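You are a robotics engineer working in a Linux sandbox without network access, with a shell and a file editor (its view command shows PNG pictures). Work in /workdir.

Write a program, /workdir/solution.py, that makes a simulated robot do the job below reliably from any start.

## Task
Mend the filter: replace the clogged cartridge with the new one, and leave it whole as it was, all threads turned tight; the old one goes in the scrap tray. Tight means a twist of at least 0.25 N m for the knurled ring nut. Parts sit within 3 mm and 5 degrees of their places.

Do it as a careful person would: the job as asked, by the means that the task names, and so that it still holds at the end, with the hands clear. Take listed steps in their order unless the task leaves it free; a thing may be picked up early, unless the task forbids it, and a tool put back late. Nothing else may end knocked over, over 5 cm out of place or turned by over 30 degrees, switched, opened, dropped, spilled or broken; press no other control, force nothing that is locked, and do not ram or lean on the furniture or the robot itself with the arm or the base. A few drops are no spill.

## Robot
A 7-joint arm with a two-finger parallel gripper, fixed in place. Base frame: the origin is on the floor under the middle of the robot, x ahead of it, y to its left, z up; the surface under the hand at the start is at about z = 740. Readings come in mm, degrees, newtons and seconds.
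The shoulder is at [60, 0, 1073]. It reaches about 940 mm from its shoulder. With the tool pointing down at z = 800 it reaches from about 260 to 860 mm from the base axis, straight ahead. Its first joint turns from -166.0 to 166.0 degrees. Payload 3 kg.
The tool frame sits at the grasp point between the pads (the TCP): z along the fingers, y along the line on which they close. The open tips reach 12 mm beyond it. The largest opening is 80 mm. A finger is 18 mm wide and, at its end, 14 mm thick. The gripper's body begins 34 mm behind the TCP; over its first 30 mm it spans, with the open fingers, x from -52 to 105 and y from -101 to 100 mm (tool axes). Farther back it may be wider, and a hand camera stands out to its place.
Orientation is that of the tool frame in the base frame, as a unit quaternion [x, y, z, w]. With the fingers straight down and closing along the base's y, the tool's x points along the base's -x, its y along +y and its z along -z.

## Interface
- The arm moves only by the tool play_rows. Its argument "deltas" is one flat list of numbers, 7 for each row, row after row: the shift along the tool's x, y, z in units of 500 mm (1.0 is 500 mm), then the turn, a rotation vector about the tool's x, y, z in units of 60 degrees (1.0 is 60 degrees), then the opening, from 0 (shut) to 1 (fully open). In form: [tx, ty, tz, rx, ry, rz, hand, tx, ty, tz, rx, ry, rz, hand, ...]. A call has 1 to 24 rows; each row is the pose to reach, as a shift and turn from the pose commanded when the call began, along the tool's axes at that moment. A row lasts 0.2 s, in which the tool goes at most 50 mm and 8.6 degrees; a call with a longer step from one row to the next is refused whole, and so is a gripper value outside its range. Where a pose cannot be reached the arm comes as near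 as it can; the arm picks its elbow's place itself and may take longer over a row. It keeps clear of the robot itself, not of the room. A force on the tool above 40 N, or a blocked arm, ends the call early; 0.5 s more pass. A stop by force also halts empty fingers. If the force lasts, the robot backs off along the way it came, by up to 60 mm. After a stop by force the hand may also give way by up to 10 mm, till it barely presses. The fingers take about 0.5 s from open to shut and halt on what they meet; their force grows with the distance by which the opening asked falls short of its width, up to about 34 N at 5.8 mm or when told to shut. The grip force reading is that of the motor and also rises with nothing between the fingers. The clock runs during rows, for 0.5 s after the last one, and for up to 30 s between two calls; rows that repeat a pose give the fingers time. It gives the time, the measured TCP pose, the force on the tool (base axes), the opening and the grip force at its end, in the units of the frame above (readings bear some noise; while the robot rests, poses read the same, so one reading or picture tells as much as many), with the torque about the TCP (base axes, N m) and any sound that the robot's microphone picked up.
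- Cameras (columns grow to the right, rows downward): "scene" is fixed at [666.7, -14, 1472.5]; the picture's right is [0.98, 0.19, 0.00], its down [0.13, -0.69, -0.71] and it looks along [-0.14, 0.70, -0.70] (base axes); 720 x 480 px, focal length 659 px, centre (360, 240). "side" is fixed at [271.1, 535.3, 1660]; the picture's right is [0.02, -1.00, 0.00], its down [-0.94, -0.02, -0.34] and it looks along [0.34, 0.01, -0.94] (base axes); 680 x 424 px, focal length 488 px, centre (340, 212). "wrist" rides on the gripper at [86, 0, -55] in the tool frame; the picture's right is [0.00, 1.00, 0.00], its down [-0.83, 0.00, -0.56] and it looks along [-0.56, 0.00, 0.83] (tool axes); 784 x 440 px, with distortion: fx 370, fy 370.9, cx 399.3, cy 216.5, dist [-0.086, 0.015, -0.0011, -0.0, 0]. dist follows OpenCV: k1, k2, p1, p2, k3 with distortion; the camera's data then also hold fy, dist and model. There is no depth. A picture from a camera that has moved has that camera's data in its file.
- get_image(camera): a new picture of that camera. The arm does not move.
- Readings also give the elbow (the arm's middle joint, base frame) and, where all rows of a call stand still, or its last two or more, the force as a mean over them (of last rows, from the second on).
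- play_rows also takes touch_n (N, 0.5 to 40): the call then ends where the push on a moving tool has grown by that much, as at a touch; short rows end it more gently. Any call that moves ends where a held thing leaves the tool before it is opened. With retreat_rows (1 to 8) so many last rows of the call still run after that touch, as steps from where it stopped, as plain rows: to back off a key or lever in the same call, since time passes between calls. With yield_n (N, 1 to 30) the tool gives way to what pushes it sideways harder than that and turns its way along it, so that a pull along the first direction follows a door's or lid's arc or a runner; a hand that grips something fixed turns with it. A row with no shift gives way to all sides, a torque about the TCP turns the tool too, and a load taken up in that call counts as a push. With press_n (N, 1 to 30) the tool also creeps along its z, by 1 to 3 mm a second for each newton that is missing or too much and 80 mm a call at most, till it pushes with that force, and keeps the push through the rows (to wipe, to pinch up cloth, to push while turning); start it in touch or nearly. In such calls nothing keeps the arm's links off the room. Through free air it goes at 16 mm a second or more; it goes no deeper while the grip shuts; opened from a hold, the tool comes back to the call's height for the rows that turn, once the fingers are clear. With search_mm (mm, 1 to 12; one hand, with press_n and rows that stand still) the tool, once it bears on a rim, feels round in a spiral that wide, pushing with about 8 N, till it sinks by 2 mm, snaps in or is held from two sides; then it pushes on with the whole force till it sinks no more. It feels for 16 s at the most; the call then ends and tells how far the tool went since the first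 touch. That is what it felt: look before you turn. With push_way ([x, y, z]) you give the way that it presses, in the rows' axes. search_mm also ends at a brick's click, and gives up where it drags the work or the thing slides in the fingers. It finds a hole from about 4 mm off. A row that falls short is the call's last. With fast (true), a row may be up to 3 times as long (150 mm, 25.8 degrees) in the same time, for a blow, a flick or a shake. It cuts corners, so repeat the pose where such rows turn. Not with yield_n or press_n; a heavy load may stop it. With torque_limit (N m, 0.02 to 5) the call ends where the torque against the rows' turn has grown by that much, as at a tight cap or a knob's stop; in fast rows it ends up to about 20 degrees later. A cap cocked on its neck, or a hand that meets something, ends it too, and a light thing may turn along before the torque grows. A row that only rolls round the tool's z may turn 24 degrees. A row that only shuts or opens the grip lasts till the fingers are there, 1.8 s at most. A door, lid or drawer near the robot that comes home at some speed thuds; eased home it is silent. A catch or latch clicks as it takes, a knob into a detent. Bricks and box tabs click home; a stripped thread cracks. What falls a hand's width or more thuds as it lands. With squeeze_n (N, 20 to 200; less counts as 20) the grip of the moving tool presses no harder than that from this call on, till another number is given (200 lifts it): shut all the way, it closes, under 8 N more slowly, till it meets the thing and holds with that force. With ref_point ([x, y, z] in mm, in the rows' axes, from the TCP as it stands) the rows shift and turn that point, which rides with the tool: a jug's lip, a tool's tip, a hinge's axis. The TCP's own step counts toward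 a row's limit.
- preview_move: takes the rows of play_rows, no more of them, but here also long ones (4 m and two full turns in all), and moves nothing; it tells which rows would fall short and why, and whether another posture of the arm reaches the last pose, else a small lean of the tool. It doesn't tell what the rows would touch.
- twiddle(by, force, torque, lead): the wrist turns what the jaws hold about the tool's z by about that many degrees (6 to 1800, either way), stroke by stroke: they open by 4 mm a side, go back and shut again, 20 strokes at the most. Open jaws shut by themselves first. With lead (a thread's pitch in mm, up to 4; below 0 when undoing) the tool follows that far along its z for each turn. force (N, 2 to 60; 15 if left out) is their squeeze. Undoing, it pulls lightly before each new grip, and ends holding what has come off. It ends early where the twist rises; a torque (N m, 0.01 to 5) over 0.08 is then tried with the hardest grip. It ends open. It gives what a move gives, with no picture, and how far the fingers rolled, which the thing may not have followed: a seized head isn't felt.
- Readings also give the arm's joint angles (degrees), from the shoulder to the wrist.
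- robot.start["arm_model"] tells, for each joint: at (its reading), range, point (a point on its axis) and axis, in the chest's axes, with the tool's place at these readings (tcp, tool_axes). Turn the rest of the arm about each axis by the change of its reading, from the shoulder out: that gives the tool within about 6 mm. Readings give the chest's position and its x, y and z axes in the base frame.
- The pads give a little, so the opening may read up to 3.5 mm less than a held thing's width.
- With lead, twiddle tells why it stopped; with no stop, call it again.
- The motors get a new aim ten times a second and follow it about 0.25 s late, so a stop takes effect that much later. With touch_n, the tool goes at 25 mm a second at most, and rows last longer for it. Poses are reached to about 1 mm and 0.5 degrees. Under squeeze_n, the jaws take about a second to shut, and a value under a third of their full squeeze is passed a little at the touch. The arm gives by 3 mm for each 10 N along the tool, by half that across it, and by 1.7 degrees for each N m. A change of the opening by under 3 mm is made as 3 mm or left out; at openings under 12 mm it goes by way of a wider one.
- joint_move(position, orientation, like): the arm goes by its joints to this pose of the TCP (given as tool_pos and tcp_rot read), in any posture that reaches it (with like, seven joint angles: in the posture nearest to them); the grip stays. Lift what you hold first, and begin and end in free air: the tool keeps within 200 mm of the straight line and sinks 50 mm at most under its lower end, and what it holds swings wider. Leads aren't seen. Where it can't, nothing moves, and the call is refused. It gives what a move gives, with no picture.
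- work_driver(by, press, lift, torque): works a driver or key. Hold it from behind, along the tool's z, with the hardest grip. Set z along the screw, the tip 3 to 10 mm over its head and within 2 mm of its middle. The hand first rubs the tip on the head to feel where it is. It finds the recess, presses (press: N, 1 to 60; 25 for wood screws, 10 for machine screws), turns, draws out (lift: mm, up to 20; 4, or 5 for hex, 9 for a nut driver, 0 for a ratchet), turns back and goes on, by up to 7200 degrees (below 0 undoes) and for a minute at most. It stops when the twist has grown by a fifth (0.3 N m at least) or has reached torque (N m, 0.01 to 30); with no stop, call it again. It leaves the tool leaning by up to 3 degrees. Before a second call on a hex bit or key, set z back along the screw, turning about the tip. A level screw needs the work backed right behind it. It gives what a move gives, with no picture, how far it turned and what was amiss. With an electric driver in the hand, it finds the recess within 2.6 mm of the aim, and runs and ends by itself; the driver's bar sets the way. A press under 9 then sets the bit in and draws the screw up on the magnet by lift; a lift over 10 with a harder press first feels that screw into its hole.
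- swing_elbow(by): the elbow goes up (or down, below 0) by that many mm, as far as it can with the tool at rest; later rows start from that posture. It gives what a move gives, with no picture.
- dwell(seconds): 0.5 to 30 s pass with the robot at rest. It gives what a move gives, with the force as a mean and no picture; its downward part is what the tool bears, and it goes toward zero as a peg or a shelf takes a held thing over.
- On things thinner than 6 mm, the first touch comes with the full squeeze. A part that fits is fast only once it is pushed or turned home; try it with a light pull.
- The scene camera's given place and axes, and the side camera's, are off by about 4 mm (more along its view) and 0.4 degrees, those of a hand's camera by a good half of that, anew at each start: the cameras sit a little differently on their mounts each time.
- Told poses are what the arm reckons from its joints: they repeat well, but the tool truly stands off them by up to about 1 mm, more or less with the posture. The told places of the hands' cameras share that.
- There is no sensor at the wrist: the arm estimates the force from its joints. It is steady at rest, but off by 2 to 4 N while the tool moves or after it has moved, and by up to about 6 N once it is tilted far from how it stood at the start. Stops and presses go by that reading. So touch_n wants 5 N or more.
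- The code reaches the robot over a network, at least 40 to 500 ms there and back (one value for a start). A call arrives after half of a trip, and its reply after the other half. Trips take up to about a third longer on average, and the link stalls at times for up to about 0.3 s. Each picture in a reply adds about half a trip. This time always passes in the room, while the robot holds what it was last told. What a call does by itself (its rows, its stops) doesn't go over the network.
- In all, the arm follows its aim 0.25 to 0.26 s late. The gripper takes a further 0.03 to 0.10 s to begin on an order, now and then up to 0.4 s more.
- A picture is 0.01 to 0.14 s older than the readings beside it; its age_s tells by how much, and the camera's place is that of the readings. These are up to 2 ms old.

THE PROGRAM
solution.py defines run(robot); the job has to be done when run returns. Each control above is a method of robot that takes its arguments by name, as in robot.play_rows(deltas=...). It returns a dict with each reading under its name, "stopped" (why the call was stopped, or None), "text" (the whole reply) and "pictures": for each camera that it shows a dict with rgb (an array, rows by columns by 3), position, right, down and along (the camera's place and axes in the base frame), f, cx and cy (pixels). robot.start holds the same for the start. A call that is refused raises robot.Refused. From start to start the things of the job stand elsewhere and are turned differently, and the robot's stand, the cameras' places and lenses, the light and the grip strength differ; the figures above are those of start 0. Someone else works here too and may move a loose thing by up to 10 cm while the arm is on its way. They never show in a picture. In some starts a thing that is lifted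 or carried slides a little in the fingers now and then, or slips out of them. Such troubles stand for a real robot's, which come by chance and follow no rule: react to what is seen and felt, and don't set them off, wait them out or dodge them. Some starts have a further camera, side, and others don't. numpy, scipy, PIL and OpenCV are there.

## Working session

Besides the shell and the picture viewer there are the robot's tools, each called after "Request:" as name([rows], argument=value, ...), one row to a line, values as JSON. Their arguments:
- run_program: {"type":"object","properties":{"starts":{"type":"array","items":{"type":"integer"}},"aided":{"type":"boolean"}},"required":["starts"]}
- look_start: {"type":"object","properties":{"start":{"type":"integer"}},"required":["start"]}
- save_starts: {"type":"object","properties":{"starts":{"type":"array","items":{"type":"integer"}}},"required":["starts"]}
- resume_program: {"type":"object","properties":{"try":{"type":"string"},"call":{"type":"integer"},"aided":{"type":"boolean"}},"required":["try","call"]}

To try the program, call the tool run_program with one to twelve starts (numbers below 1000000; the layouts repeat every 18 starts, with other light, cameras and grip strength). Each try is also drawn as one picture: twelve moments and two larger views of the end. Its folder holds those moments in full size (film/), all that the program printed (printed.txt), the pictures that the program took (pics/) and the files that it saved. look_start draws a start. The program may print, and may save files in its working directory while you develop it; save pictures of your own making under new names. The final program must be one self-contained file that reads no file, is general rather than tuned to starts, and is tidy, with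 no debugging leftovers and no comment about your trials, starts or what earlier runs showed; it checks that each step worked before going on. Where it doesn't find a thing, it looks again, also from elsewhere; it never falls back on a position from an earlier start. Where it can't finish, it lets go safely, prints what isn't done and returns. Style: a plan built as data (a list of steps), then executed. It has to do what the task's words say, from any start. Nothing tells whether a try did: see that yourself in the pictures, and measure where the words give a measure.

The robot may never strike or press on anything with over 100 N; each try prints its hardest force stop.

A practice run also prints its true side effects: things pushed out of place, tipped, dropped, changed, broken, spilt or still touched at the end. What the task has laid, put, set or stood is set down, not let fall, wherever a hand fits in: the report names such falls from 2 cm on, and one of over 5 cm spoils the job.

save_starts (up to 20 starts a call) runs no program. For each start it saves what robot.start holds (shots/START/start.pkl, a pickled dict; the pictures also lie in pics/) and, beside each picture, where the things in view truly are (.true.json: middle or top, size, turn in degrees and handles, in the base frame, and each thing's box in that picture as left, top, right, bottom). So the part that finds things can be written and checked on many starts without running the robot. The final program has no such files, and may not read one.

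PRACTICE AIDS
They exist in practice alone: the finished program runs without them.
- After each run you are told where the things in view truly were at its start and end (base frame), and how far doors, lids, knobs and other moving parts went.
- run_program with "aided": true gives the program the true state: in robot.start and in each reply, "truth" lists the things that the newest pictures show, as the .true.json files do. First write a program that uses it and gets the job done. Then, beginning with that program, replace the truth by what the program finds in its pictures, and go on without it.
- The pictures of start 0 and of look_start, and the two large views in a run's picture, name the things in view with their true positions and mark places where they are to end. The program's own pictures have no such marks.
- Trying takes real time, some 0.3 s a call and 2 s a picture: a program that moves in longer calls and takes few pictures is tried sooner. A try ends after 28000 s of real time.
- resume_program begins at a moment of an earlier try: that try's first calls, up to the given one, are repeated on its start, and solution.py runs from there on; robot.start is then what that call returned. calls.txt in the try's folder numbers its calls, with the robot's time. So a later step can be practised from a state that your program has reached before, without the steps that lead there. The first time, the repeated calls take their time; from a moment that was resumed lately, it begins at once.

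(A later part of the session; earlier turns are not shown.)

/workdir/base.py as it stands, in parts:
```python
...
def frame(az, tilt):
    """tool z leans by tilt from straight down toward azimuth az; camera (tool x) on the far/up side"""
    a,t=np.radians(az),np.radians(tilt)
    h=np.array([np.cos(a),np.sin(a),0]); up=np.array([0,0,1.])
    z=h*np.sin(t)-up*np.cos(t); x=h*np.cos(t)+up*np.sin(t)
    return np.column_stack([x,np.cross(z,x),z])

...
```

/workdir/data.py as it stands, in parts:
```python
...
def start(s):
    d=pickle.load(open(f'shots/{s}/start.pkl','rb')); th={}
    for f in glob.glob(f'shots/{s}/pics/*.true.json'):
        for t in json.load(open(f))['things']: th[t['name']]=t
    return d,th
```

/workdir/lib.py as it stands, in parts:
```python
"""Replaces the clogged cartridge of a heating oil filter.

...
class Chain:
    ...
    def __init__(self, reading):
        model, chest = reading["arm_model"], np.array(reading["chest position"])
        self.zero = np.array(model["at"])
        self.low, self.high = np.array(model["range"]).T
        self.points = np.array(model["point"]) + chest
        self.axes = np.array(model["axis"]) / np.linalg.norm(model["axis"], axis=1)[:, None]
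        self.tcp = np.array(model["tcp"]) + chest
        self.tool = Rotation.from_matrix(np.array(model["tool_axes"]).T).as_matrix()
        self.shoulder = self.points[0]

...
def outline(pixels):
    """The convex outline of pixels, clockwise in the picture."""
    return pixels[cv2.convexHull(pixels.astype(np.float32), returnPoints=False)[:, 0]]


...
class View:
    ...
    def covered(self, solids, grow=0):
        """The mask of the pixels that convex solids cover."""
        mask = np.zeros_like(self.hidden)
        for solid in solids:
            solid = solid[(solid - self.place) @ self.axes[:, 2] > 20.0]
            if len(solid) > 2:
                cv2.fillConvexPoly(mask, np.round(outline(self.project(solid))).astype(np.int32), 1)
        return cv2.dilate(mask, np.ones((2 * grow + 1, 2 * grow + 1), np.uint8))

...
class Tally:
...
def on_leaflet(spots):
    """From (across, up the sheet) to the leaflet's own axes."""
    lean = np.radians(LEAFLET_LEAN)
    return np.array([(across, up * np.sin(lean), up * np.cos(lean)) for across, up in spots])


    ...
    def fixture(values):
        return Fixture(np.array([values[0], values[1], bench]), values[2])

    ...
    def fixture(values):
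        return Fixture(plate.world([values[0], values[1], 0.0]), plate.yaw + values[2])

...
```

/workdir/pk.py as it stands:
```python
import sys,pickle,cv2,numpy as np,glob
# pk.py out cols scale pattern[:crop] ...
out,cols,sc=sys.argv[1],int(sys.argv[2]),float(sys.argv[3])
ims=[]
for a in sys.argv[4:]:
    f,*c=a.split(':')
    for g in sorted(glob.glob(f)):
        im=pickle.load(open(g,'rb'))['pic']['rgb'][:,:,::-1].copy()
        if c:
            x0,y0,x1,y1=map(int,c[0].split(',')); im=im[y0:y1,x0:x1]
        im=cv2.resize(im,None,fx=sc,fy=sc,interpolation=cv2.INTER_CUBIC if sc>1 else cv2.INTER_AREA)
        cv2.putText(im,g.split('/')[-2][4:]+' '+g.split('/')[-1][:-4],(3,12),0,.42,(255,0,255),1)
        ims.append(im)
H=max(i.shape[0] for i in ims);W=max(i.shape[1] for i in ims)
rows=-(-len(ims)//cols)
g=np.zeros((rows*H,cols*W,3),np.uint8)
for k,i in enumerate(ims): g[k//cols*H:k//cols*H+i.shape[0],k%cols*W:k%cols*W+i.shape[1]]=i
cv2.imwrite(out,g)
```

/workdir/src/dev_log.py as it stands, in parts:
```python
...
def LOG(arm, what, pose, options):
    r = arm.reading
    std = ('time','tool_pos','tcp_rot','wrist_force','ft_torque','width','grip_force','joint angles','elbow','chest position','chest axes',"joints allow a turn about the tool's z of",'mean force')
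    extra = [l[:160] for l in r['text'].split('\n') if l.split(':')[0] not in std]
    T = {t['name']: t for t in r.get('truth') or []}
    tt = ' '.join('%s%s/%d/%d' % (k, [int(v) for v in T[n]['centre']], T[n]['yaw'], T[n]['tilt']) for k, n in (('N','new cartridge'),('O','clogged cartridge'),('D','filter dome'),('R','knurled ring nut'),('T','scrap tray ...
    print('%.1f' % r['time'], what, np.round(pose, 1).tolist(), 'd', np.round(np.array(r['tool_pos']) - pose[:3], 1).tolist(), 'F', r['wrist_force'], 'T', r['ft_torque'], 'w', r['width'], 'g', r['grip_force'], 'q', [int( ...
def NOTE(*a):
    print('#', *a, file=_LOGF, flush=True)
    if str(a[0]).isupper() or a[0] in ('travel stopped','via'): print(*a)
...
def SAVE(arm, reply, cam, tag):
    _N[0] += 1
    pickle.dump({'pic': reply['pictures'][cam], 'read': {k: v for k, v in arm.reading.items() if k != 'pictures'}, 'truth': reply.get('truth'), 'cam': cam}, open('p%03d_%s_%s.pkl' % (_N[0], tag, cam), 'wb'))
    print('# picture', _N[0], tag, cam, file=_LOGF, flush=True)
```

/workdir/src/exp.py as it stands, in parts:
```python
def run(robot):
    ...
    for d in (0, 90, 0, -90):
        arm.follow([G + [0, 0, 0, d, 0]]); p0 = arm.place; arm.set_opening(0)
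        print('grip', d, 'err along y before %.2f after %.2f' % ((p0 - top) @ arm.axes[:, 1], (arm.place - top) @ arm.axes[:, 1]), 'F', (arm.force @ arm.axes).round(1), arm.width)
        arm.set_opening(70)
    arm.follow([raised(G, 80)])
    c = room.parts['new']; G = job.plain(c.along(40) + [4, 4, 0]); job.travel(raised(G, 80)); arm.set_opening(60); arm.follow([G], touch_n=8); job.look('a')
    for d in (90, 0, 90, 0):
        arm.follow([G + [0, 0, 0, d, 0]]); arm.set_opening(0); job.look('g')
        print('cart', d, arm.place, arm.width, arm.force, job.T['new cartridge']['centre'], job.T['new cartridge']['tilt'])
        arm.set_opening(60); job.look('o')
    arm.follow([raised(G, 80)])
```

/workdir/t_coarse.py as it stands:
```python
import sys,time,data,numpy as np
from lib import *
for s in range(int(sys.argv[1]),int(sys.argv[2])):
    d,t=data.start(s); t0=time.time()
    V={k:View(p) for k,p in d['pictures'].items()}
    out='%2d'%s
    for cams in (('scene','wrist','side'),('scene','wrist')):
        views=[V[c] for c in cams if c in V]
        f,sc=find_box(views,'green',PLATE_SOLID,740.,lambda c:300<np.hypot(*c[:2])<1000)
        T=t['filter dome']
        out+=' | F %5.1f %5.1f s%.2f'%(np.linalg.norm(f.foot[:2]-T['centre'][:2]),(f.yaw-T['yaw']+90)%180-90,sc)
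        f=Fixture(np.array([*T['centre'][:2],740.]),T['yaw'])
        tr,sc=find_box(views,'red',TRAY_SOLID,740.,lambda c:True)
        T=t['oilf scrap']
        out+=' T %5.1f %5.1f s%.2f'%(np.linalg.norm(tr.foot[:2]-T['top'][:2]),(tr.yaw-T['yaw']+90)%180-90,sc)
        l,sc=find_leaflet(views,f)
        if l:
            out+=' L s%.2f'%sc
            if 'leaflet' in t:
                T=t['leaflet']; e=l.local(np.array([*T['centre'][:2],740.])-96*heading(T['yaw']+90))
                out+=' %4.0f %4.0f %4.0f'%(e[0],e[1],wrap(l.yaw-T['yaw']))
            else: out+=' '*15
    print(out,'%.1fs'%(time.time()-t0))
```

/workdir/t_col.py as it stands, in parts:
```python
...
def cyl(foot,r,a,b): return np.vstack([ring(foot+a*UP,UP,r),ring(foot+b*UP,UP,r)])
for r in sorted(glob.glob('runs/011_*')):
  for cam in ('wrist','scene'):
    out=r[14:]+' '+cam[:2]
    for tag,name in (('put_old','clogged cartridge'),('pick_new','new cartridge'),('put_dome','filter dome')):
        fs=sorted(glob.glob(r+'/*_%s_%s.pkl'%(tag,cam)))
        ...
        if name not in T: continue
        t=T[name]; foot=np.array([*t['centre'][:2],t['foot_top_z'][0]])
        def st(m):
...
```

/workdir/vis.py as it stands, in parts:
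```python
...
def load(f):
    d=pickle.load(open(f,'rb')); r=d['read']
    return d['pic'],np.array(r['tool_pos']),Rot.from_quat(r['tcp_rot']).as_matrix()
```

```bash
cd /workdir && mkdir -p old && cp -r src old/src1 && rm src/exp.py src/aided.py && cat > src/10_head.py <<'E'
"""Replaces the clogged cartridge of a heating oil filter.

The dome stands too high for the fingers to reach the ring nut from above, so the hand takes the
nut at a slant and swings round the dome, stroke by stroke. The loose nut then rides on the dome's
flange, and both are lifted off and put back together. The cameras tell where things are to within
a few millimetres; the close fits come from touching the filter and from gripping crosswise.

Lengths are in mm, angles in degrees. A hand pose is (x, y, z, yaw, tilt): the fingers always close
along a level line; yaw is the heading of the hand's camera side, and a tilt above zero leans the
fingers towards that side.
"""
from dataclasses import dataclass, field
from itertools import islice, product

import cv2
import numpy as np
from scipy.spatial.transform import Rotation

UP = np.array([0.0, 0.0, 1.0])
ROUGH_BENCH = 740.0
FINGER_TIP = 12.0

# Sizes of the things; heights on the filter count from the bench.
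PLATE = (150.0, 90.0, 6.0)
SEAT, NECK_TOP, SPIGOT_TOP = 50.0, 58.0, 72.0
NUT_RADIUS, NUT_HEIGHT, NUT_HANG = 30.0, 18.0, 6.0
NUT_TIGHT, PITCH = 53.0, 2.0
DOME_RADIUS, DOME_HEIGHT = 21.0, 74.0
CARTRIDGE_RADIUS, CARTRIDGE_HEIGHT = 15.0, 55.0
TRAY, TRAY_FLOOR = (130.0, 100.0, 28.0), 4.0
LEAFLET_WIDTH, LEAFLET_LENGTH, LEAFLET_LEAN = 420.0, 310.0, 35.0

NAMES = {"old": "the clogged cartridge", "new": "the new cartridge", "dome": "the dome"}


class Trouble(Exception):
    """A step did not work; the plan may try it again."""


def heading(degrees):
    angle = np.radians(degrees)
    return np.array([np.cos(angle), np.sin(angle), 0.0])


def bearing(vector):
    return float(np.degrees(np.arctan2(vector[1], vector[0])))


def apart(first, second):
    """The level distance between two points."""
    return float(np.hypot(first[0] - second[0], first[1] - second[1]))


def level_axes(yaw):
    return np.column_stack([heading(yaw), heading(yaw + 90.0), UP])


def hand_axes(pose):
    side, lean = heading(pose[3]), np.radians(pose[4])
    x = side * np.cos(lean) + UP * np.sin(lean)
    z = side * np.sin(lean) - UP * np.cos(lean)
    return np.column_stack([x, heading(pose[3] - 90.0), z])


def hand_pose(point, yaw, tilt=0.0):
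    return np.array([point[0], point[1], point[2], yaw, tilt], float)


def raised(pose, by):
    return pose + np.array([0.0, 0.0, by, 0.0, 0.0])


def turned(pose, by):
    return pose + np.array([0.0, 0.0, 0.0, by, 0.0])


def between(start, goal, step, turn):
    """Poses on the straight way to goal, at most step and turn from each other."""
    change = goal - start
    count = int(np.ceil(max(np.linalg.norm(change[:3]) / step, np.hypot(*change[3:]) / turn, 0.01)))
    return [start + change * (k + 1) / count for k in range(count)]


def ring(centre, axis, radius, count=16):
    x, y, z = axis
    first = np.array([y, -x, 0.0] if abs(z) < 0.9 else [0.0, z, -y])
    first /= np.linalg.norm(first)
    second = np.array([[0.0, -z, y], [z, 0.0, -x], [-y, x, 0.0]]) @ first
    angles = np.arange(count)[:, None] * (2.0 * np.pi / count)
    return centre + radius * (np.cos(angles) * first + np.sin(angles) * second)


def grid(xs, ys, zs):
    return np.array(list(product(xs, ys, zs)), float)


def block(length, width, height):
    return grid((-length / 2.0, length / 2.0), (-width / 2.0, width / 2.0), (0.0, height))
E
cat > src/20_arm.py <<'E'


# ---------------------------------------------------------------- the arm

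def hand_solids(opening):
    """Convex pieces of the hand as points on their surfaces, in the tool frame."""
    reach, across = opening / 2.0, np.linspace(-102.0, 102.0, 18)
    tip = grid((-9, 0, 9), (reach, reach + 7, reach + 14), (-6, 3, FINGER_TIP))
    root = np.vstack([grid((-10, 10), (reach + 4, reach + 15), [-6]), grid((-10, 10), (reach + 14, reach + 27), (-34, -22))])
    body = np.vstack([grid((-half, 0, half), across, [z]) for half, z in ((17, -34), (23, -55), (29, -78), (29, -100))])
    box = grid((-53, -40), (-18, 0, 18), (-43, -62, -82))
    camera = np.vstack([grid([x], (-14, 0, 14), [z]) for x, z in ((96, -47), (103, -57), (110, -68), (89, -83), (73, -62), (84, -54))])
    bracket = np.vstack([grid([x], (-8, 8), [x / 2 - 104]) for x in (35, 48, 60, 72)])
    wrist = np.vstack([ring(z * UP, UP, radius) for z, radius in ((-110, 46), (-160, 50), (-210, 60))])
    return [tip, root, tip * [1, -1, 1], root * [1, -1, 1], body, box, camera, bracket, wrist]


def hand_skin(opening):
    return np.vstack(hand_solids(opening))


class Arm:
    """Moves the hand through poses and keeps track of the pose that is commanded."""

    def __init__(self, robot):
        self.robot = robot
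        self.reading = robot.start
        self.shoulder = np.array(robot.start["arm_model"]["point"][0]) + robot.start["chest position"]
        self.opening = min(80.0, robot.start["width"])
        self.trust_reading()

    @property
    def place(self):
        return np.array(self.reading["tool_pos"], float)

    @property
    def axes(self):
        return Rotation.from_quat(self.reading["tcp_rot"]).as_matrix()

    @property
    def force(self):
        return np.array(self.reading["wrist_force"], float)

    @property
    def twist(self):
        """The torque about the vertical."""
        return self.reading["ft_torque"][2]

    @property
    def width(self):
        return self.reading["width"]

    def solids(self):
        """Convex pieces of the whole arm, fingers first."""
        elbow, wrist = np.array(self.reading["elbow"]), self.place - 220.0 * self.axes[:, 2]
        ball = np.vstack([ring(np.zeros(3), axis, 1.0, 8) for axis in np.eye(3)])
        return [*(solid @ self.axes.T + self.place for solid in hand_solids(self.width)),
                np.vstack([wrist + 100.0 * ball, elbow + 90.0 * ball]),
                np.vstack([elbow + 90.0 * ball, self.shoulder + 110.0 * ball])]

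    def radial(self, point):
        return bearing(point[:3] - self.shoulder)

    def plain(self, point):
        """The pose with the fingers down and the hand's camera towards the robot."""
        return hand_pose(point, self.radial(point) + 180.0)

    def unwound(self, point, yaw):
        """The same yaw, counted so that the wrist can roll there from the plain pose."""
        least = self.radial(point) + 45.0
        return least + (yaw - least) % 360.0

    def stretch(self, pose):
        """How far the wrist is from the shoulder."""
        return float(np.linalg.norm(pose[:3] - 207.0 * hand_axes(pose)[:, 2] - self.shoulder))

    def trust_reading(self):
        """Takes the measured pose as the commanded one, as after a stop."""
        axes = self.aim_axes = self.axes
        yaw = bearing(axes[:, 1]) + 90.0
        tilt = np.degrees(np.arctan2(axes[:, 2] @ heading(yaw), -axes[2, 2]))
        self.aim = hand_pose(self.place, self.unwound(self.place, yaw), tilt)

    def deltas(self, rows):
        values = []
        for pose, opening in rows:
            turn = Rotation.from_matrix(self.aim_axes.T @ hand_axes(pose)).as_rotvec(degrees=True)
            values += [*(self.aim_axes.T @ (pose[:3] - self.aim[:3]) / 500.0), *(turn / 60.0), opening / 80.0]
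        return [float(value) for value in values]

    def rows(self, poses, step, turn=7.0):
        return [(pose, self.opening) for start, goal in zip([self.aim, *poses], poses) for pose in between(start, goal, step, turn)]

    def reaches(self, poses):
        """Whether the arm can go through these poses from where it is."""
        rows = self.rows(poses, 120.0, 40.0)
        rows = [rows[k] for k in np.unique(np.linspace(len(rows) - 1, 0, 24).round().astype(int))]
        try:
            return "fall short" not in self.robot.preview_move(deltas=self.deltas(rows))["text"]
        except self.robot.Refused:
            return False

    def play(self, rows, **options):
        """Runs (pose, opening) rows. Tells whether all of them ran."""
        for first in range(0, len(rows), 24):
            batch = rows[first:first + 24]
            self.reading = self.robot.play_rows(deltas=self.deltas(batch), **options)
            self.opening = batch[-1][1]
            LOG(self, 'play', batch[-1][0], options)
            if self.reading["stopped"] or "out of reach" in self.reading["text"]:
                self.trust_reading()
                return False
            self.aim = batch[-1][0].copy()
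            self.aim_axes = hand_axes(self.aim)
        return True

    def follow(self, poses, step=30.0, **options):
        """Goes straight from pose to pose. Tells whether it came to the last one."""
        return self.play(self.rows(poses, step), **options)

    def move(self, poses, step=30.0, **options):
        """Like follow, where nothing is meant to be in the way."""
        if not self.follow(poses, step, **options):
            raise Trouble(self.reading["stopped"] or "a pose is out of the arm's reach")

    def set_opening(self, opening):
        self.play([(self.aim, opening)] * 2)

    def resync(self, share=0.5):
        """In free air, draws the record of the commanded place towards the measured one."""
        self.aim[:3] += share * (self.place - self.aim[:3])
E
cat > src/30_room.py <<'E'


# ---------------------------------------------------------------- what stands on the bench

def outside(*excess):
    """The signed distance from a shape, from how far points lie beyond each pair of its faces."""
    return np.sqrt(sum(np.maximum(each, 0.0) ** 2 for each in excess)) + np.minimum(np.max(excess, axis=0), 0.0)


def block_distance(local, length, width, height):
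    x, y, z = np.moveaxis(local, -1, 0)
    return outside(np.abs(x) - length / 2.0, np.abs(y) - width / 2.0, z - height)


@dataclass
class Fixture:
    """Something that rests flat on the bench: the middle of its foot, and its turn."""
    foot: np.ndarray
    yaw: float

    def local(self, points):
        return (points - self.foot) @ level_axes(self.yaw)

    def world(self, points):
        return np.asarray(points, float) @ level_axes(self.yaw).T + self.foot

    def holds(self, point, size, margin=0.0):
        return bool(np.all(np.abs(self.local(point)[:2]) < np.array(size[:2]) / 2.0 - margin))


@dataclass
class Part:
    """A cartridge, or the dome with its nut: the middle of its lower face, and the way to its top."""
    kind: str
    foot: np.ndarray
    axis: np.ndarray = field(default_factory=UP.copy)

    @property
    def radius(self):
        return DOME_RADIUS if self.kind == "dome" else CARTRIDGE_RADIUS

    @property
    def height(self):
        return DOME_HEIGHT if self.kind == "dome" else CARTRIDGE_HEIGHT

    @property
    def sections(self):
        """Its cylinders as (from, to, radius)."""
        nut = [(-NUT_HANG, NUT_HEIGHT, NUT_RADIUS)] if self.kind == "dome" else []
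        return [(0.0, self.height, self.radius), *nut]

    @property
    def middle(self):
        return self.along(self.height / 2.0)

    @property
    def grip_point(self):
        return self.along(self.height - self.radius)

    @property
    def upright(self):
        return self.axis[2] > 0.9

    def along(self, distance):
        return self.foot + distance * self.axis

    def rings(self, distances, radius):
        return np.vstack([ring(self.along(distance), self.axis, radius) for distance in distances])

    def skin(self):
        return np.vstack([self.rings(np.linspace(low, high, 3), radius) for low, high, radius in self.sections])

    def distance(self, points):
        along = (points - self.foot) @ self.axis
        across = np.linalg.norm(points - self.foot - along[..., None] * self.axis, axis=-1)
        return np.min([outside(across - radius, np.maximum(low - along, along - high))
                       for low, high, radius in self.sections], axis=0)

    def in_hand(self, place, axes):
        return Part(self.kind, (self.foot - place) @ axes, self.axis @ axes)

    def in_room(self, place, axes):
        return Part(self.kind, place + axes @ self.foot, axes @ self.axis)


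class Room:
    """Where things are, and how far the hand stays from them."""

    def __init__(self):
        self.filter = self.tray = self.leaflet = None
        self.parts = {}

    @property
    def bench(self):
        return self.filter.foot[2]

    def on_axis(self, height):
        return self.filter.foot + height * UP

    def on_filter(self, part):
        return part.upright and apart(part.foot, self.filter.foot) < 8.0

    def in_tray(self, point):
        return self.tray is not None and self.tray.holds(point, TRAY, 8.0)

    def floor(self, x, y):
        """The point on which something would rest there."""
        point = np.array([x, y, self.bench])
        return point + UP * (TRAY_FLOOR if self.in_tray(point) else PLATE[2] if self.filter.holds(point, PLATE) else 0.0)

    def distance(self, points, ignore=()):
        local = self.filter.local(points)
        across, height = np.hypot(local[..., 0], local[..., 1]), local[..., 2]
        gaps = [block_distance(local, *PLATE[:2], PLATE[2] + 3.0), block_distance(local, 146.0, 32.0, 32.0),
                outside(across - 29.0, height - NECK_TOP), outside(across - 6.0, height - SPIGOT_TOP)]
        if "bench" not in ignore:
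            gaps.append(height)
        if self.tray:
            local = self.tray.local(points)
            hollow = block_distance(local * [1, 1, -1], TRAY[0] - 12.0, TRAY[1] - 12.0, 0.0 if "bench" not in ignore else 50.0)
            gaps.append(np.maximum(block_distance(local, *TRAY), -hollow))
        if self.leaflet:
            x, y, z = np.moveaxis(self.leaflet.local(points), -1, 0)
            sine, cosine = np.sin(np.radians(LEAFLET_LEAN)), np.cos(np.radians(LEAFLET_LEAN))
            gaps.append(outside(np.abs(x) - LEAFLET_WIDTH / 2.0, z * sine - y * cosine, z - LEAFLET_LENGTH * cosine) - 10.0)
        gaps += [part.distance(points) for kind, part in self.parts.items() if kind not in ignore]
        return np.min(gaps, axis=0)

    def clearance(self, pose, skin, ignore=(), heights=(0.0,)):
        """The least distance of the hand from anything, at a pose and at heights above it."""
        points = skin @ hand_axes(pose).T + pose[:3]
        return float(self.distance(points + np.array(heights)[:, None, None] * UP, ignore).min())

    def lowest(self, pose, skin, margin):
        """The height from which on up the hand keeps the margin from everything."""
        heights = self.bench + np.arange(15.0, 400.0, 10.0)
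        points = skin @ hand_axes(pose).T + pose[:3] * [1, 1, 0]
        tight = self.distance(points + heights[:, None, None] * UP).min(axis=1) < margin
        return heights[min(np.flatnonzero(tight).max(initial=-1) + 1, len(heights) - 1)]

    def route(self, start, goal, skin, margin=12.0):
        """Poses by way of above start and above goal, as low as keeps the margin from everything."""
        poses = np.array([start, *between(start, goal, 14.0, 7.0)])
        floor = np.pad([self.lowest(pose, skin, margin) for pose in poses], 1, mode="edge")
        floor = np.maximum(np.max([floor[:-2], floor[1:-1], floor[2:]], axis=0), min(start[2], goal[2]))
        poses[:, 2] = np.minimum(np.maximum.accumulate(floor), np.maximum.accumulate(floor[::-1])[::-1])
        bends = np.r_[True, np.abs(np.diff(poses[:, 2], 2)) > 1e-6, True]
        return [*poses[bends], goal]
E
cat > src/40_view.py <<'E'


# ---------------------------------------------------------------- pictures

def above(values, level, softness):
    return np.clip((values - level) / (2.0 * softness) + 0.5, 0.0, 1.0)


def sample(image, pixels):
    pixels = np.asarray(pixels, np.float32)
    return cv2.remap(image, pixels[..., 0], pixels[..., 1], cv2.INTER_LINEAR, borderMode=cv2.BORDER_REPLICATE)


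def outline(pixels):
    """The convex outline of pixels, clockwise in the picture."""
    return cv2.convexHull(pixels.astype(np.float32))[:, 0]


def colour_shares(rgb):
    """How much each pixel looks like each of the materials, judged against the picture's greys."""
    lowest, highest = rgb.min(axis=2), rgb.max(axis=2)
    greys = rgb[(lowest > 50.0) & (highest < np.minimum(245.0, 1.5 * lowest))]
    grey = np.median(greys, axis=0) if len(greys) > 500 else np.full(3, 160.0, np.float32)
    red, green, blue = cv2.split(cv2.GaussianBlur(rgb / grey, (0, 0), 0.7) + 0.02)
    light = np.maximum(np.maximum(red, green), blue)
    yellowness, hue = 1.0 - blue / green, green / red
    warm = above(1.0 / hue, 0.97, 0.03) * above(hue, 0.45, 0.05) * above(yellowness / np.maximum(1.0 - hue, 0.02), 0.9, 0.15)
    gold = warm * above(yellowness, 0.54, 0.08) * above(light, 0.27, 0.06)
    amber = warm * above(yellowness, 0.18, 0.04) * above(light, 0.45, 0.08)
    dark = 1.0 - above(light, 0.25 + 0.09 * above(hue, 0.35, 0.06), 0.05)
    return {
        "light": light,
        "green": above(1.0 - 1.0 / hue, 0.13, 0.05) * above(yellowness, 0.0, 0.04) * above(light, 0.12, 0.05),
        "red": above(1.0 / hue, 2.3, 0.3) * (1.0 - above(yellowness, 0.55, 0.08)) * above(light, 0.2, 0.06),
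        "gold": gold,
        "amber": np.maximum(gold, amber),
        "dark": dark * above(1.0 / hue, 0.95, 0.05) * (1.0 - gold),
    }


class View:
    """One picture with its camera, less what the given solids hide in it."""

    def __init__(self, picture, hiding=()):
        self.axes = np.column_stack([picture["right"], picture["down"], picture["along"]])
        self.place = self.told_place = np.array(picture["position"], float)
        self.focal = np.array([picture["f"], picture.get("fy", picture["f"])])
        self.centre = np.array([picture["cx"], picture["cy"]])
        self.distortion = np.array(picture.get("dist", np.zeros(5)), float)
        self.share = colour_shares(picture["rgb"].astype(np.float32))
        self.seen = 1.0 - self.covered(hiding)

    def shift_camera(self, offset):
        self.place = self.told_place + self.axes @ offset

    def depth(self, points):
        return (points - self.place) @ self.axes[:, 2]

    def project(self, points):
        local = (points - self.place) @ self.axes
        x, y = np.clip(local[:, :2] / np.maximum(local[:, 2:], 1.0), -4.0, 4.0).T
        k1, k2, p1, p2, k3 = self.distortion
        square = np.minimum(x * x + y * y, 2.5)
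        gain = 1.0 + square * (k1 + square * (k2 + square * k3))
        bent = np.column_stack([x * gain + 2.0 * p1 * x * y + p2 * (square + 2.0 * x * x),
                                y * gain + 2.0 * p2 * x * y + p1 * (square + 2.0 * y * y)])
        return bent * self.focal + self.centre

    def on_level(self, pixel, z):
        """Where the ray through a pixel meets the height z."""
        flat = cv2.undistortPoints(((pixel - self.centre) / self.focal).reshape(1, 1, 2), np.eye(3), self.distortion)
        ray = self.axes @ np.append(flat, 1.0)
        return self.place + ray * (z - self.place[2]) / min(ray[2], -1e-3)

    def covered(self, solids, grow=3):
        """The mask of the pixels that convex solids cover."""
        mask = np.zeros(self.share["light"].shape, np.float32)
        for solid in solids:
            solid = solid[self.depth(solid) > 20.0]
            if len(solid) > 2:
                cv2.fillConvexPoly(mask, np.round(outline(self.project(solid))).astype(np.int32), 1.0)
        return cv2.dilate(mask, np.ones((2 * grow + 1, 2 * grow + 1), np.uint8))


class Tally:
    """Sums how much of one colour a picture shows inside convex outlines."""

    def __init__(self, view, colour, ignoring=()):
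        self.view = view
        seen = view.seen * (1.0 - view.covered(ignoring))
        self.share = view.share[colour] * seen
        self.sums = np.pad(np.cumsum(np.dstack([self.share, seen]), axis=1), ((1, 1), (1, 0), (0, 0)))

    def patches(self, z, least=40):
        """Where the largest patches of the colour are if they lie at the height z."""
        mask = cv2.morphologyEx((self.share > 0.5).astype(np.uint8), cv2.MORPH_OPEN, np.ones((3, 3)))
        mask = cv2.morphologyEx(mask, cv2.MORPH_CLOSE, np.ones((7, 7)))
        _, _, stats, centres = cv2.connectedComponentsWithStats(mask)
        areas = stats[:, cv2.CC_STAT_AREA]
        return [self.view.on_level(centres[k], z) for k in np.argsort(-areas)[:20] if k > 0 and areas[k] >= least]

    def inside(self, corners):
        """The amount of the colour and the area in sight, by integrating round the outline."""
        steps = np.concatenate([corners[1:], corners[:1]]) - corners
        count = 2 + 160 // len(corners)
        points = corners[:, None] + steps[:, None] * ((np.arange(count) + 0.5) / count)[:, None]
        return steps[:, 1] @ sample(self.sums, points + [0.5, 1.0]).sum(axis=1) / count

    def match(self, solid, face=None):
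        """Near 1 where the colour fills the solid's outline, bar one face, and ends there; 0 if unseen."""
        if self.view.depth(solid).min() < 30.0:
            return 0.0
        corners = outline(self.view.project(solid))
        area = cv2.contourArea(corners)
        colour, seen = self.inside(corners)
        spill = self.inside(1.3 * corners - 0.3 * corners.mean(axis=0))[0] - colour
        if face is not None:
            corners = outline(self.view.project(face))
            on_face, face_seen = self.inside(corners)
            colour, seen, spill = colour - on_face, seen - face_seen, spill + on_face
            area = max(area - cv2.contourArea(corners), 0.3 * area)
        return float(colour - 0.12 * seen - spill) / max(area, 1.0)


def climb(score, start, steps, rounds=5):
    """Pattern search with steps that halve from round to round. Gives the best score and values."""
    best = np.array(start, float)
    value, moves = score(best), np.diag(np.asarray(steps, float))
    for _ in range(rounds):
        for _ in range(10):
            before = value
            for move in np.vstack([moves, -moves]):
                trial = score(best + move)
                if trial > value:
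                    best, value = best + move, trial
            if value == before:
                break
        moves /= 2.0
    return value, best


def best_fit(build, score, seeds, steps, count=3):
    """Climbs from the most promising seeds. Gives the best score and the thing that build made for it."""
    def rate(values):
        return score(build(*values))

    fits = [climb(rate, seed, steps) for seed in sorted(seeds, key=rate, reverse=True)[:count]]
    value, values = max(fits, key=lambda fit: fit[0], default=(0.0, None))
    return value, None if values is None else build(*values)
E
cat > src/50_find.py <<'E'


# ---------------------------------------------------------------- finding things

def on_leaflet(*spots):
    """From (across, up the sheet) to the leaflet's own axes."""
    lean = np.radians(LEAFLET_LEAN)
    return np.array([(across, up * np.sin(lean), up * np.cos(lean)) for across, up in spots])


PLATE_SOLID, TRAY_SOLID = block(*PLATE), block(*TRAY)
LEAFLET_PRINTS = [on_leaflet((70, 26), (192, 26), (192, 98), (70, 98)),
                  on_leaflet((-62, 45), (-15, 78), (60, 45), (27, 15)),
                  on_leaflet((-197, 203), (-150, 236), (-75, 200), (-110, 170))]


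def at_work_place(point):
    return 280.0 < np.hypot(point[0], point[1]) < 1100.0


def total_match(tallies, fixture, solids):
    return sum(tally.match(fixture.world(solid)) for solid in solids for tally in tallies)


def find_box(views, colour, solid, bench, ignoring=()):
    """The best score and place for a box of one colour on the bench."""
    tallies = [Tally(view, colour, ignoring) for view in views]
    centres = [centre for tally in tallies for centre in tally.patches(bench + solid[:, 2].mean()) if at_work_place(centre)]
    return best_fit(lambda x, y, yaw: Fixture(np.array([x, y, bench]), yaw),
                    lambda box: total_match(tallies, box, [solid]),
                    [(x, y, yaw) for x, y, _ in centres for yaw in range(0, 180, 30)], (16.0, 16.0, 12.0), 5)


def refine_filter(views, plate):
    """Fits the plate's height too, and turns its y axis away from the robot."""
    tallies = [Tally(view, "green") for view in views]
    yaw = plate.yaw + (180.0 if heading(plate.yaw + 90.0) @ plate.foot < 0.0 else 0.0)
    return best_fit(lambda x, y, z, turn: Fixture(np.array([x, y, z]), turn),
                    lambda box: total_match(tallies, box, [PLATE_SOLID]), [(*plate.foot, yaw)], (4.0, 4.0, 8.0, 4.0))


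def camera_offset(views, plate):
    """How far the hand's camera sits off its told place, from views of the filter at its felt place."""
    tallies = [Tally(view, "green") for view in views]

    def score(offset):
        for view in views:
            view.shift_camera(offset)
        return total_match(tallies, plate, [PLATE_SOLID]) - 2e-4 * offset @ offset

    return climb(score, np.zeros(3), (2.0, 2.0, 2.0), 4)[1]


def find_leaflet(views, plate):
    """The best score and place for the leaflet that leans behind the filter, known by its green prints."""
    tallies = [Tally(view, "green", [plate.world(PLATE_SOLID)]) for view in views]
    seeds = [(*(plate.local(centre) - level_axes(turn) @ middle)[:2], turn)
             for middle in np.mean(LEAFLET_PRINTS, axis=1) for tally in tallies
             for centre in tally.patches(plate.foot[2] + middle[2]) for turn in (-24.0, -8.0, 8.0, 24.0)]
    return best_fit(lambda x, y, turn: Fixture(plate.world([x, y, 0.0]), plate.yaw + turn),
                    lambda leaflet: total_match(tallies, leaflet, LEAFLET_PRINTS),
                    [seed for seed in seeds if 40.0 < seed[1] < 450.0 and abs(seed[0]) < 400.0], (12.0, 12.0, 6.0))


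def near_end(view, part):
    """How far along a part the end is that faces the camera."""
    return part.height if (view.place - part.middle) @ part.axis > 0.0 else 0.0


class PartFinder:
    """Looks for one part in some pictures: on the filter, standing, or lying on its side."""

    COLOURS = {"old": ["dark"], "new": ["gold"], "dome": ["gold", "amber"]}

    def __init__(self, views, kind, room):
        self.kind, self.room = kind, room
        others = [part.skin() for other, part in room.parts.items() if {kind, other} == {"new", "dome"}]
        self.tallies = [[Tally(view, colour, others) for colour in self.COLOURS[kind]] for view in views]

    def match(self, part, tallies):
        if self.kind == "old":
            return tallies[0].match(part.rings((0.0, part.height), part.radius))
        if self.kind == "new":
            cap = np.clip(near_end(tallies[0].view, part), 2.0, part.height - 2.0)
            return tallies[0].match(part.rings((2.0, part.height - 2.0), part.radius), part.rings([cap], part.radius))
        nut = part.rings((0.0, NUT_HEIGHT), NUT_RADIUS)
        opening = part.rings([min(near_end(tallies[0].view, part), NUT_HEIGHT)], part.radius)
        whole = np.vstack([nut, part.rings([part.height - 10.0], part.radius), part.rings([part.height], 12.0)])
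        return 0.5 * (tallies[0].match(nut, opening) + tallies[1].match(whole))

    def score(self, part):
        return sum(self.match(part, tallies) for tallies in self.tallies)

    def standing(self, x, y):
        seated = apart((x, y), self.room.filter.foot) < 8.0
        return Part(self.kind, np.array([x, y, self.room.bench + SEAT]) if seated else self.room.floor(x, y))

    def lying(self, x, y, yaw):
        part = Part(self.kind, self.room.floor(x, y), heading(yaw))
        if self.kind == "dome":
            part.axis = np.cos(0.16) * part.axis - np.sin(0.16) * UP
        part.foot = part.along(-part.height / 2.0) + (25.5 if self.kind == "dome" else part.radius) * UP
        return part

    def plausible(self, point):
        behind = self.room.leaflet and self.room.leaflet.holds(point - 110.0 * heading(self.room.leaflet.yaw + 90.0), (LEAFLET_WIDTH, 220.0))
        return at_work_place(point) and not behind

    def find(self, hints=()):
        """The best score and the part."""
        spots = [centre[:2] for tallies in self.tallies for tally in tallies
                 for centre in tally.patches(self.room.bench + 20.0) if self.plausible(centre)]
        spots += [hint[:2] for hint in (*hints, self.room.filter.foot)]
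        turns = range(0, 360 if self.kind == "dome" else 180, 45)
        standing = best_fit(self.standing, self.score, spots, (8.0, 8.0))
        lying = best_fit(self.lying, self.score, [(*spot, yaw) for spot in spots for yaw in turns], (8.0, 8.0, 16.0))
        NOTE('finder', self.kind, 'stand %.2f' % standing[0], standing[1].foot.round(1), 'lie %.2f' % lying[0], lying[1].middle.round(1), round(bearing(lying[1].axis)))
        return max(standing, lying, key=lambda fit: fit[0])
E
cat > build.sh <<'E'
#!/bin/bash
cd /workdir
(cat src/10_head.py; echo; echo; echo 'NOTES=[]'; echo 'def NOTE(*a): NOTES.append(a)'; echo 'def LOG(*a): pass';  echo 'def SAVE(*a): pass'; cat src/[2-7]*.py) > lib.py
cat src/10_head.py src/dev_log.py src/[2-7]*.py > dev_solution.py
E
./build.sh; python3 t_coarse.py 0 1 2>&1 | tail -1
cat > t_part.py <<'E'
import sys,time,glob,pickle,numpy as np,types,data
import lib
from lib import *
NM={'old':'clogged cartridge','new':'new cartridge','dome':'filter dome'}
def mkview(x):
    arm=Arm.__new__(Arm); arm.reading=x['read']; arm.shoulder=np.array([60,0,1073.])
    so=arm.solids()
    return View(x['pic'],so[:4] if x['cam']=='wrist' else so)
def mkroom(r,X):
    T={}
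    for x in X:
        for t in x['truth']: T[t['name']]=t
    room=Room(); c={t['name']:t for t in pickle.load(open(r+'/p003_cal_wrist.pkl','rb'))['truth']}['filter dome']
    room.filter=Fixture(np.array([*c['centre'][:2],740.]),c['yaw'])
    A={t['name']:t for t in pickle.load(open(r+'/p002_survey_scene.pkl','rb'))['truth']+pickle.load(open(r+'/p001_survey_wrist.pkl','rb'))['truth']}
    c=A['oilf scrap']; room.tray=Fixture(np.array([*c['top'][:2],740.]),c['yaw'])
    c=A['leaflet']; room.leaflet=Fixture(np.array([*c['centre'][:2],740.])-96*heading(c['yaw']+90),c['yaw'])
    return room,T
if __name__=='__main__':
  for r in sorted(glob.glob('runs/011_*')):
    for tag,kind in (('survey','new'),('pick_new','new'),('put_new','new'),('put_dome','dome'),('pick_old','old'),('put_old','old')):
        fs=sorted(glob.glob(r+'/*_%s_*.pkl'%tag))[:2]
        if not fs: continue
        X=[pickle.load(open(f,'rb')) for f in fs]; room,T=mkroom(r,X)
        if NM[kind] not in T: continue
        t=T[NM[kind]]; foot=np.array([*t['centre'][:2],t['foot_top_z'][0]])
        out='%s %-8s'%(r[14:],tag)
        for V in ([mkview(X[0])],[mkview(X[1])]):
            t0=time.time(); s,p=PartFinder(V,kind,room).find(); n=lib.NOTES[-1]
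            out+=' | %s %s %s e%s'%(n[2][6:],n[4][4:],'U' if p.upright else 'L',(p.foot-foot).round().astype(int).tolist())
        print(out,'%.1fs'%(time.time()-t0))
E
python3 t_part.py
```

```text
TypeError: 'function' object is not iterable
10 survey   | 0.68 0.46 U e[-2, -3, 0] | 0.66 0.40 U e[5, -4, 0] 0.1s
10 pick_new | 0.72 0.34 U e[0, -2, 0] | 0.68 0.41 U e[4, -4, 0] 0.1s
10 put_new  | 0.74 0.47 U e[-1, -2, 0] | 0.73 0.43 U e[11, 24, -44] 0.1s
10 put_dome | 0.59 0.26 U e[0, -1, 0] | 0.34 0.21 U e[5, -1, 0] 0.2s
10 pick_old | 0.68 0.51 U e[-3, -4, 0] | 0.65 0.59 U e[11, 22, -44] 0.1s
10 put_old  | 0.70 0.64 U e[-1, -6, 0] | 0.67 0.40 U e[5, -7, 0] 0.1s
11 survey   | 0.35 0.32 U e[-1, -1, 0] | 0.71 0.65 U e[-9, 4, 0] 0.1s
11 pick_new | 0.71 0.31 U e[-2, -1, 0] | 0.67 0.63 U e[-10, 3, 0] 0.1s
11 put_new  | 0.70 0.48 U e[0, 0, 0] | 0.74 0.55 U e[-40, 55, -44] 0.1s
11 put_dome | 0.58 0.27 U e[-1, 0, 0] | 0.42 0.23 U e[-14, 7, 0] 0.2s
11 pick_old | 0.64 0.49 U e[-2, -1, 0] | 0.65 0.49 U e[-38, 51, -44] 0.1s
11 put_old  | 0.35 0.57 L e[-15, -10, 15] | 0.46 0.62 L e[-11, 5, 15] 0.1sTraceback (most recent call last):
  File "/workdir/t_part.py", line 24, in <module>
    X=[pickle.load(open(f,'rb')) for f in fs]; room,T=mkroom(r,X)
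                                                      ~~~~~~^^^^^
  File "/workdir/t_part.py", line 17, in mkroom
    c=A['leaflet']; room.leaflet=Fixture(np.array([*c['centre'][:2],740.])-96*heading(c['yaw']+90),c['yaw'])
      ~^^^^^^^^^^^
KeyError: 'leaflet'
```

```bash
cd /workdir && sed -i "s#A={t\['name'\]:t for t in pickle.*#A={t['name']:t for f in sorted(glob.glob(r+'/p00[1-5]*.pkl')) for t in pickle.load(open(f,'rb'))['truth']}#" t_part.py && python3 t_part.py | tail -n +13; python3 pk.py v/a.png 3 1.5 'runs/011_start11/*put_old_wrist*:200,50,600,350' 'runs/011_start11/*put_old_scene*:150,100,550,400' 'runs/011_start11/*survey_wrist*:200,50,600,350'
```

```text
12 survey   | 0.64 0.63 U e[1, -2, 0] | 0.72 0.54 U e[20, -1, 0] 0.1s
12 pick_new | 0.00 0.00 U e[-124, -120, 50] | 0.72 0.55 U e[14, 0, 0] 0.1s
12 put_new  | 0.07 0.67 L e[27, -16, 17] | 0.49 0.67 L e[34, -18, 17] 0.1s
12 put_dome | 0.55 0.32 U e[3, 1, 0] | 0.61 0.30 U e[11, -3, 0] 0.2s
12 pick_old | 0.67 0.58 U e[2, -1, 0] | 0.70 0.55 U e[8, 0, 0] 0.1s
12 put_old  | 0.68 0.65 U e[1, -2, 0] | 0.79 0.77 U e[12, 0, 0] 0.1s
13 survey   | 0.65 0.30 U e[-2, 5, 0] | 0.62 0.32 U e[-2, -2, 0] 0.1s
13 pick_new | 0.67 0.42 U e[1, 1, 0] | 0.00 0.01 L e[-2, 191, 21] 0.1s
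13 put_new  | 0.70 0.46 U e[0, 0, 0] | 0.62 0.51 U e[-17, 31, -44] 0.1s
13 put_dome | 0.53 0.29 U e[1, 1, 0] | 0.30 0.18 U e[-5, -1, 0] 0.2s
13 pick_old | 0.58 0.58 U e[-6, -2, 0] | 0.45 0.53 L e[-39, 30, -29] 0.1s
13 put_old  | 0.51 0.49 U e[-2, 1, 0] | 0.27 0.45 L e[62, -50, 11] 0.1s
16 survey   | 0.69 0.56 U e[2, 0, 0] | 0.60 0.50 U e[2, 9, 0] 0.1s
16 pick_new | 0.10 0.14 L e[-43, -239, 15] | 0.57 0.48 U e[1, 11, 0] 0.1s
16 put_new  | 0.05 0.07 L e[-37, 41, 15] | 0.68 0.38 U e[2, 10, 0] 0.1s
16 put_dome | 0.58 0.27 U e[2, 0, 0] | 0.15 0.12 U e[-1, 10, 0] 0.2s
16 pick_old | 0.67 0.55 U e[1, 0, 0] | 0.44 0.69 L e[-164, -441, -35] 0.1s
16 put_old  | 0.76 0.70 U e[1, 0, 0] | 0.60 0.80 L e[40, -627, 11] 0.1s
2 survey   | 0.69 0.65 U e[-5, 3, 0] | 0.61 0.64 L e[-2, -2, 15] 0.1s
2 pick_new | 0.74 0.34 U e[-1, 1, 0] | 0.66 0.64 U e[-10, 16, 0] 0.1s
2 put_new  | 0.73 0.48 U e[0, 0, 0] | 0.62 0.58 U e[14, -29, -44] 0.1s
2 put_dome | 0.60 0.27 U e[2, 0, 0] | 0.57 0.28 U e[-4, 6, 0] 0.2s
2 pick_old | 0.51 0.58 L e[12, -32, -29] | 0.65 0.67 L e[35, -60, -29] 0.1s
2 put_old  | 0.56 0.51 U e[0, 0, 0] | 0.40 0.43 L e[-25, -86, 11] 0.1s
3 survey   | 0.66 0.41 U e[0, 0, 0] | 0.71 0.62 U e[3, 1, 0] 0.1s
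3 pick_new | 0.76 0.37 U e[1, 1, 0] | 0.73 0.64 U e[3, 1, 0] 0.1s
3 put_new  | 0.75 0.49 U e[0, 0, 0] | 0.78 0.56 U e[-5, 57, -44] 0.1s
3 put_dome | 0.57 0.27 U e[2, 1, 0] | 0.61 0.34 U e[0, 5, 0] 0.2s
3 pick_old | 0.42 0.55 L e[31, -14, -29] | 0.62 0.56 U e[2, 0, 0] 0.1s
3 put_old  | 0.25 0.46 L e[-6, -13, 15] | 0.70 0.70 U e[0, 7, 0] 0.1s
5 survey   | 0.19 0.37 L e[58, 96, 21] | 0.64 0.49 U e[4, 5, 0] 0.1s
5 pick_new | 0.68 0.31 U e[2, -1, 0] | 0.61 0.47 U e[4, 5, 0] 0.1s
5 put_new  | 0.70 0.51 U e[0, 0, 0] | 0.71 0.68 U e[-2, 45, -44] 0.1s
5 put_dome | 0.58 0.31 U e[3, 2, 0] | 0.47 0.25 U e[3, 7, 0] 0.2s
5 pick_old | 0.63 0.55 U e[0, -2, 0] | 0.65 0.64 U e[-2, 44, -44] 0.1s
5 put_old  | 0.66 0.69 L e[-5, -8, 15] | 0.73 0.53 U e[6, 5, 0] 0.1s
6 survey   | 0.68 0.56 U e[-1, 4, 0] | 0.66 0.59 U e[12, 0, 0] 0.1s
6 put_dome | 0.59 0.28 U e[1, 1, 0] | 0.49 0.29 U e[8, -3, 0] 0.2s
6 pick_old | 0.46 0.60 L e[-14, -29, -29] | 0.54 0.56 L e[-21, -68, -29] 0.1s
6 put_old  | 0.57 0.57 L e[19, -148, -35] | 0.02 0.02 L e[-21, -7, -29] 0.0s
7 survey   | 0.66 0.58 U e[1, -2, 0] | 0.70 0.38 U e[1, -2, 0] 0.1s
7 pick_new | 0.73 0.31 U e[-2, -2, 0] | 0.71 0.39 U e[1, -2, 0] 0.1s
7 put_new  | 0.60 0.41 U e[0, -2, 0] | 0.70 0.57 U e[36, 25, -44] 0.1s
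7 put_dome | 0.58 0.28 U e[2, -3, 0] | 0.57 0.28 U e[2, 4, 0] 0.2s
7 pick_old | 0.51 0.58 L e[13, -35, -29] | 0.65 0.67 L e[19, 23, -29] 0.1s
7 put_old  | 0.60 0.56 U e[2, -3, 0] | 0.71 0.76 L e[-5, -3, 15] 0.1s
8 survey   | 0.69 0.66 U e[-5, 7, 0] | 0.24 0.31 L e[-70, 223, 21] 0.1s
8 pick_new | 0.73 0.30 U e[-2, 2, 0] | 0.66 0.66 L e[8, -13, 15] 0.1s
8 put_new  | 0.75 0.49 U e[-4, 2, 0] | 0.63 0.55 U e[22, -33, -44] 0.1s
8 put_dome | 0.58 0.26 U e[-2, 2, 0] | 0.56 0.28 U e[2, 4, 0] 0.3s
8 pick_old | 0.55 0.54 U e[-5, 2, 0] | 0.69 0.68 U e[2, 6, 0] 0.1s
8 put_old  | 0.64 0.59 U e[-2, 0, 0] | 0.20 0.32 L e[-113, -169, 11] 0.1s
9 survey   | 0.56 0.16 U e[-2, 0, 0] | 0.74 0.64 U e[-4, -2, 0] 0.1s
9 pick_new | 0.71 0.32 U e[-1, -1, 0] | 0.75 0.64 U e[-4, -3, 0] 0.1s
9 put_new  | 0.69 0.45 U e[-1, -2, 0] | 0.81 0.53 U e[-11, 53, -44] 0.1s
9 put_dome | 0.60 0.34 U e[1, 1, 0] | 0.62 0.30 U e[-4, 0, 0] 0.3s
9 pick_old | 0.41 0.58 L e[31, -12, -29] | 0.64 0.59 U e[-4, -6, 0] 0.1s
9 put_old  | 0.61 0.59 U e[1, -1, 0] | 0.39 0.41 L e[1, 9, 15] 0.1s
```

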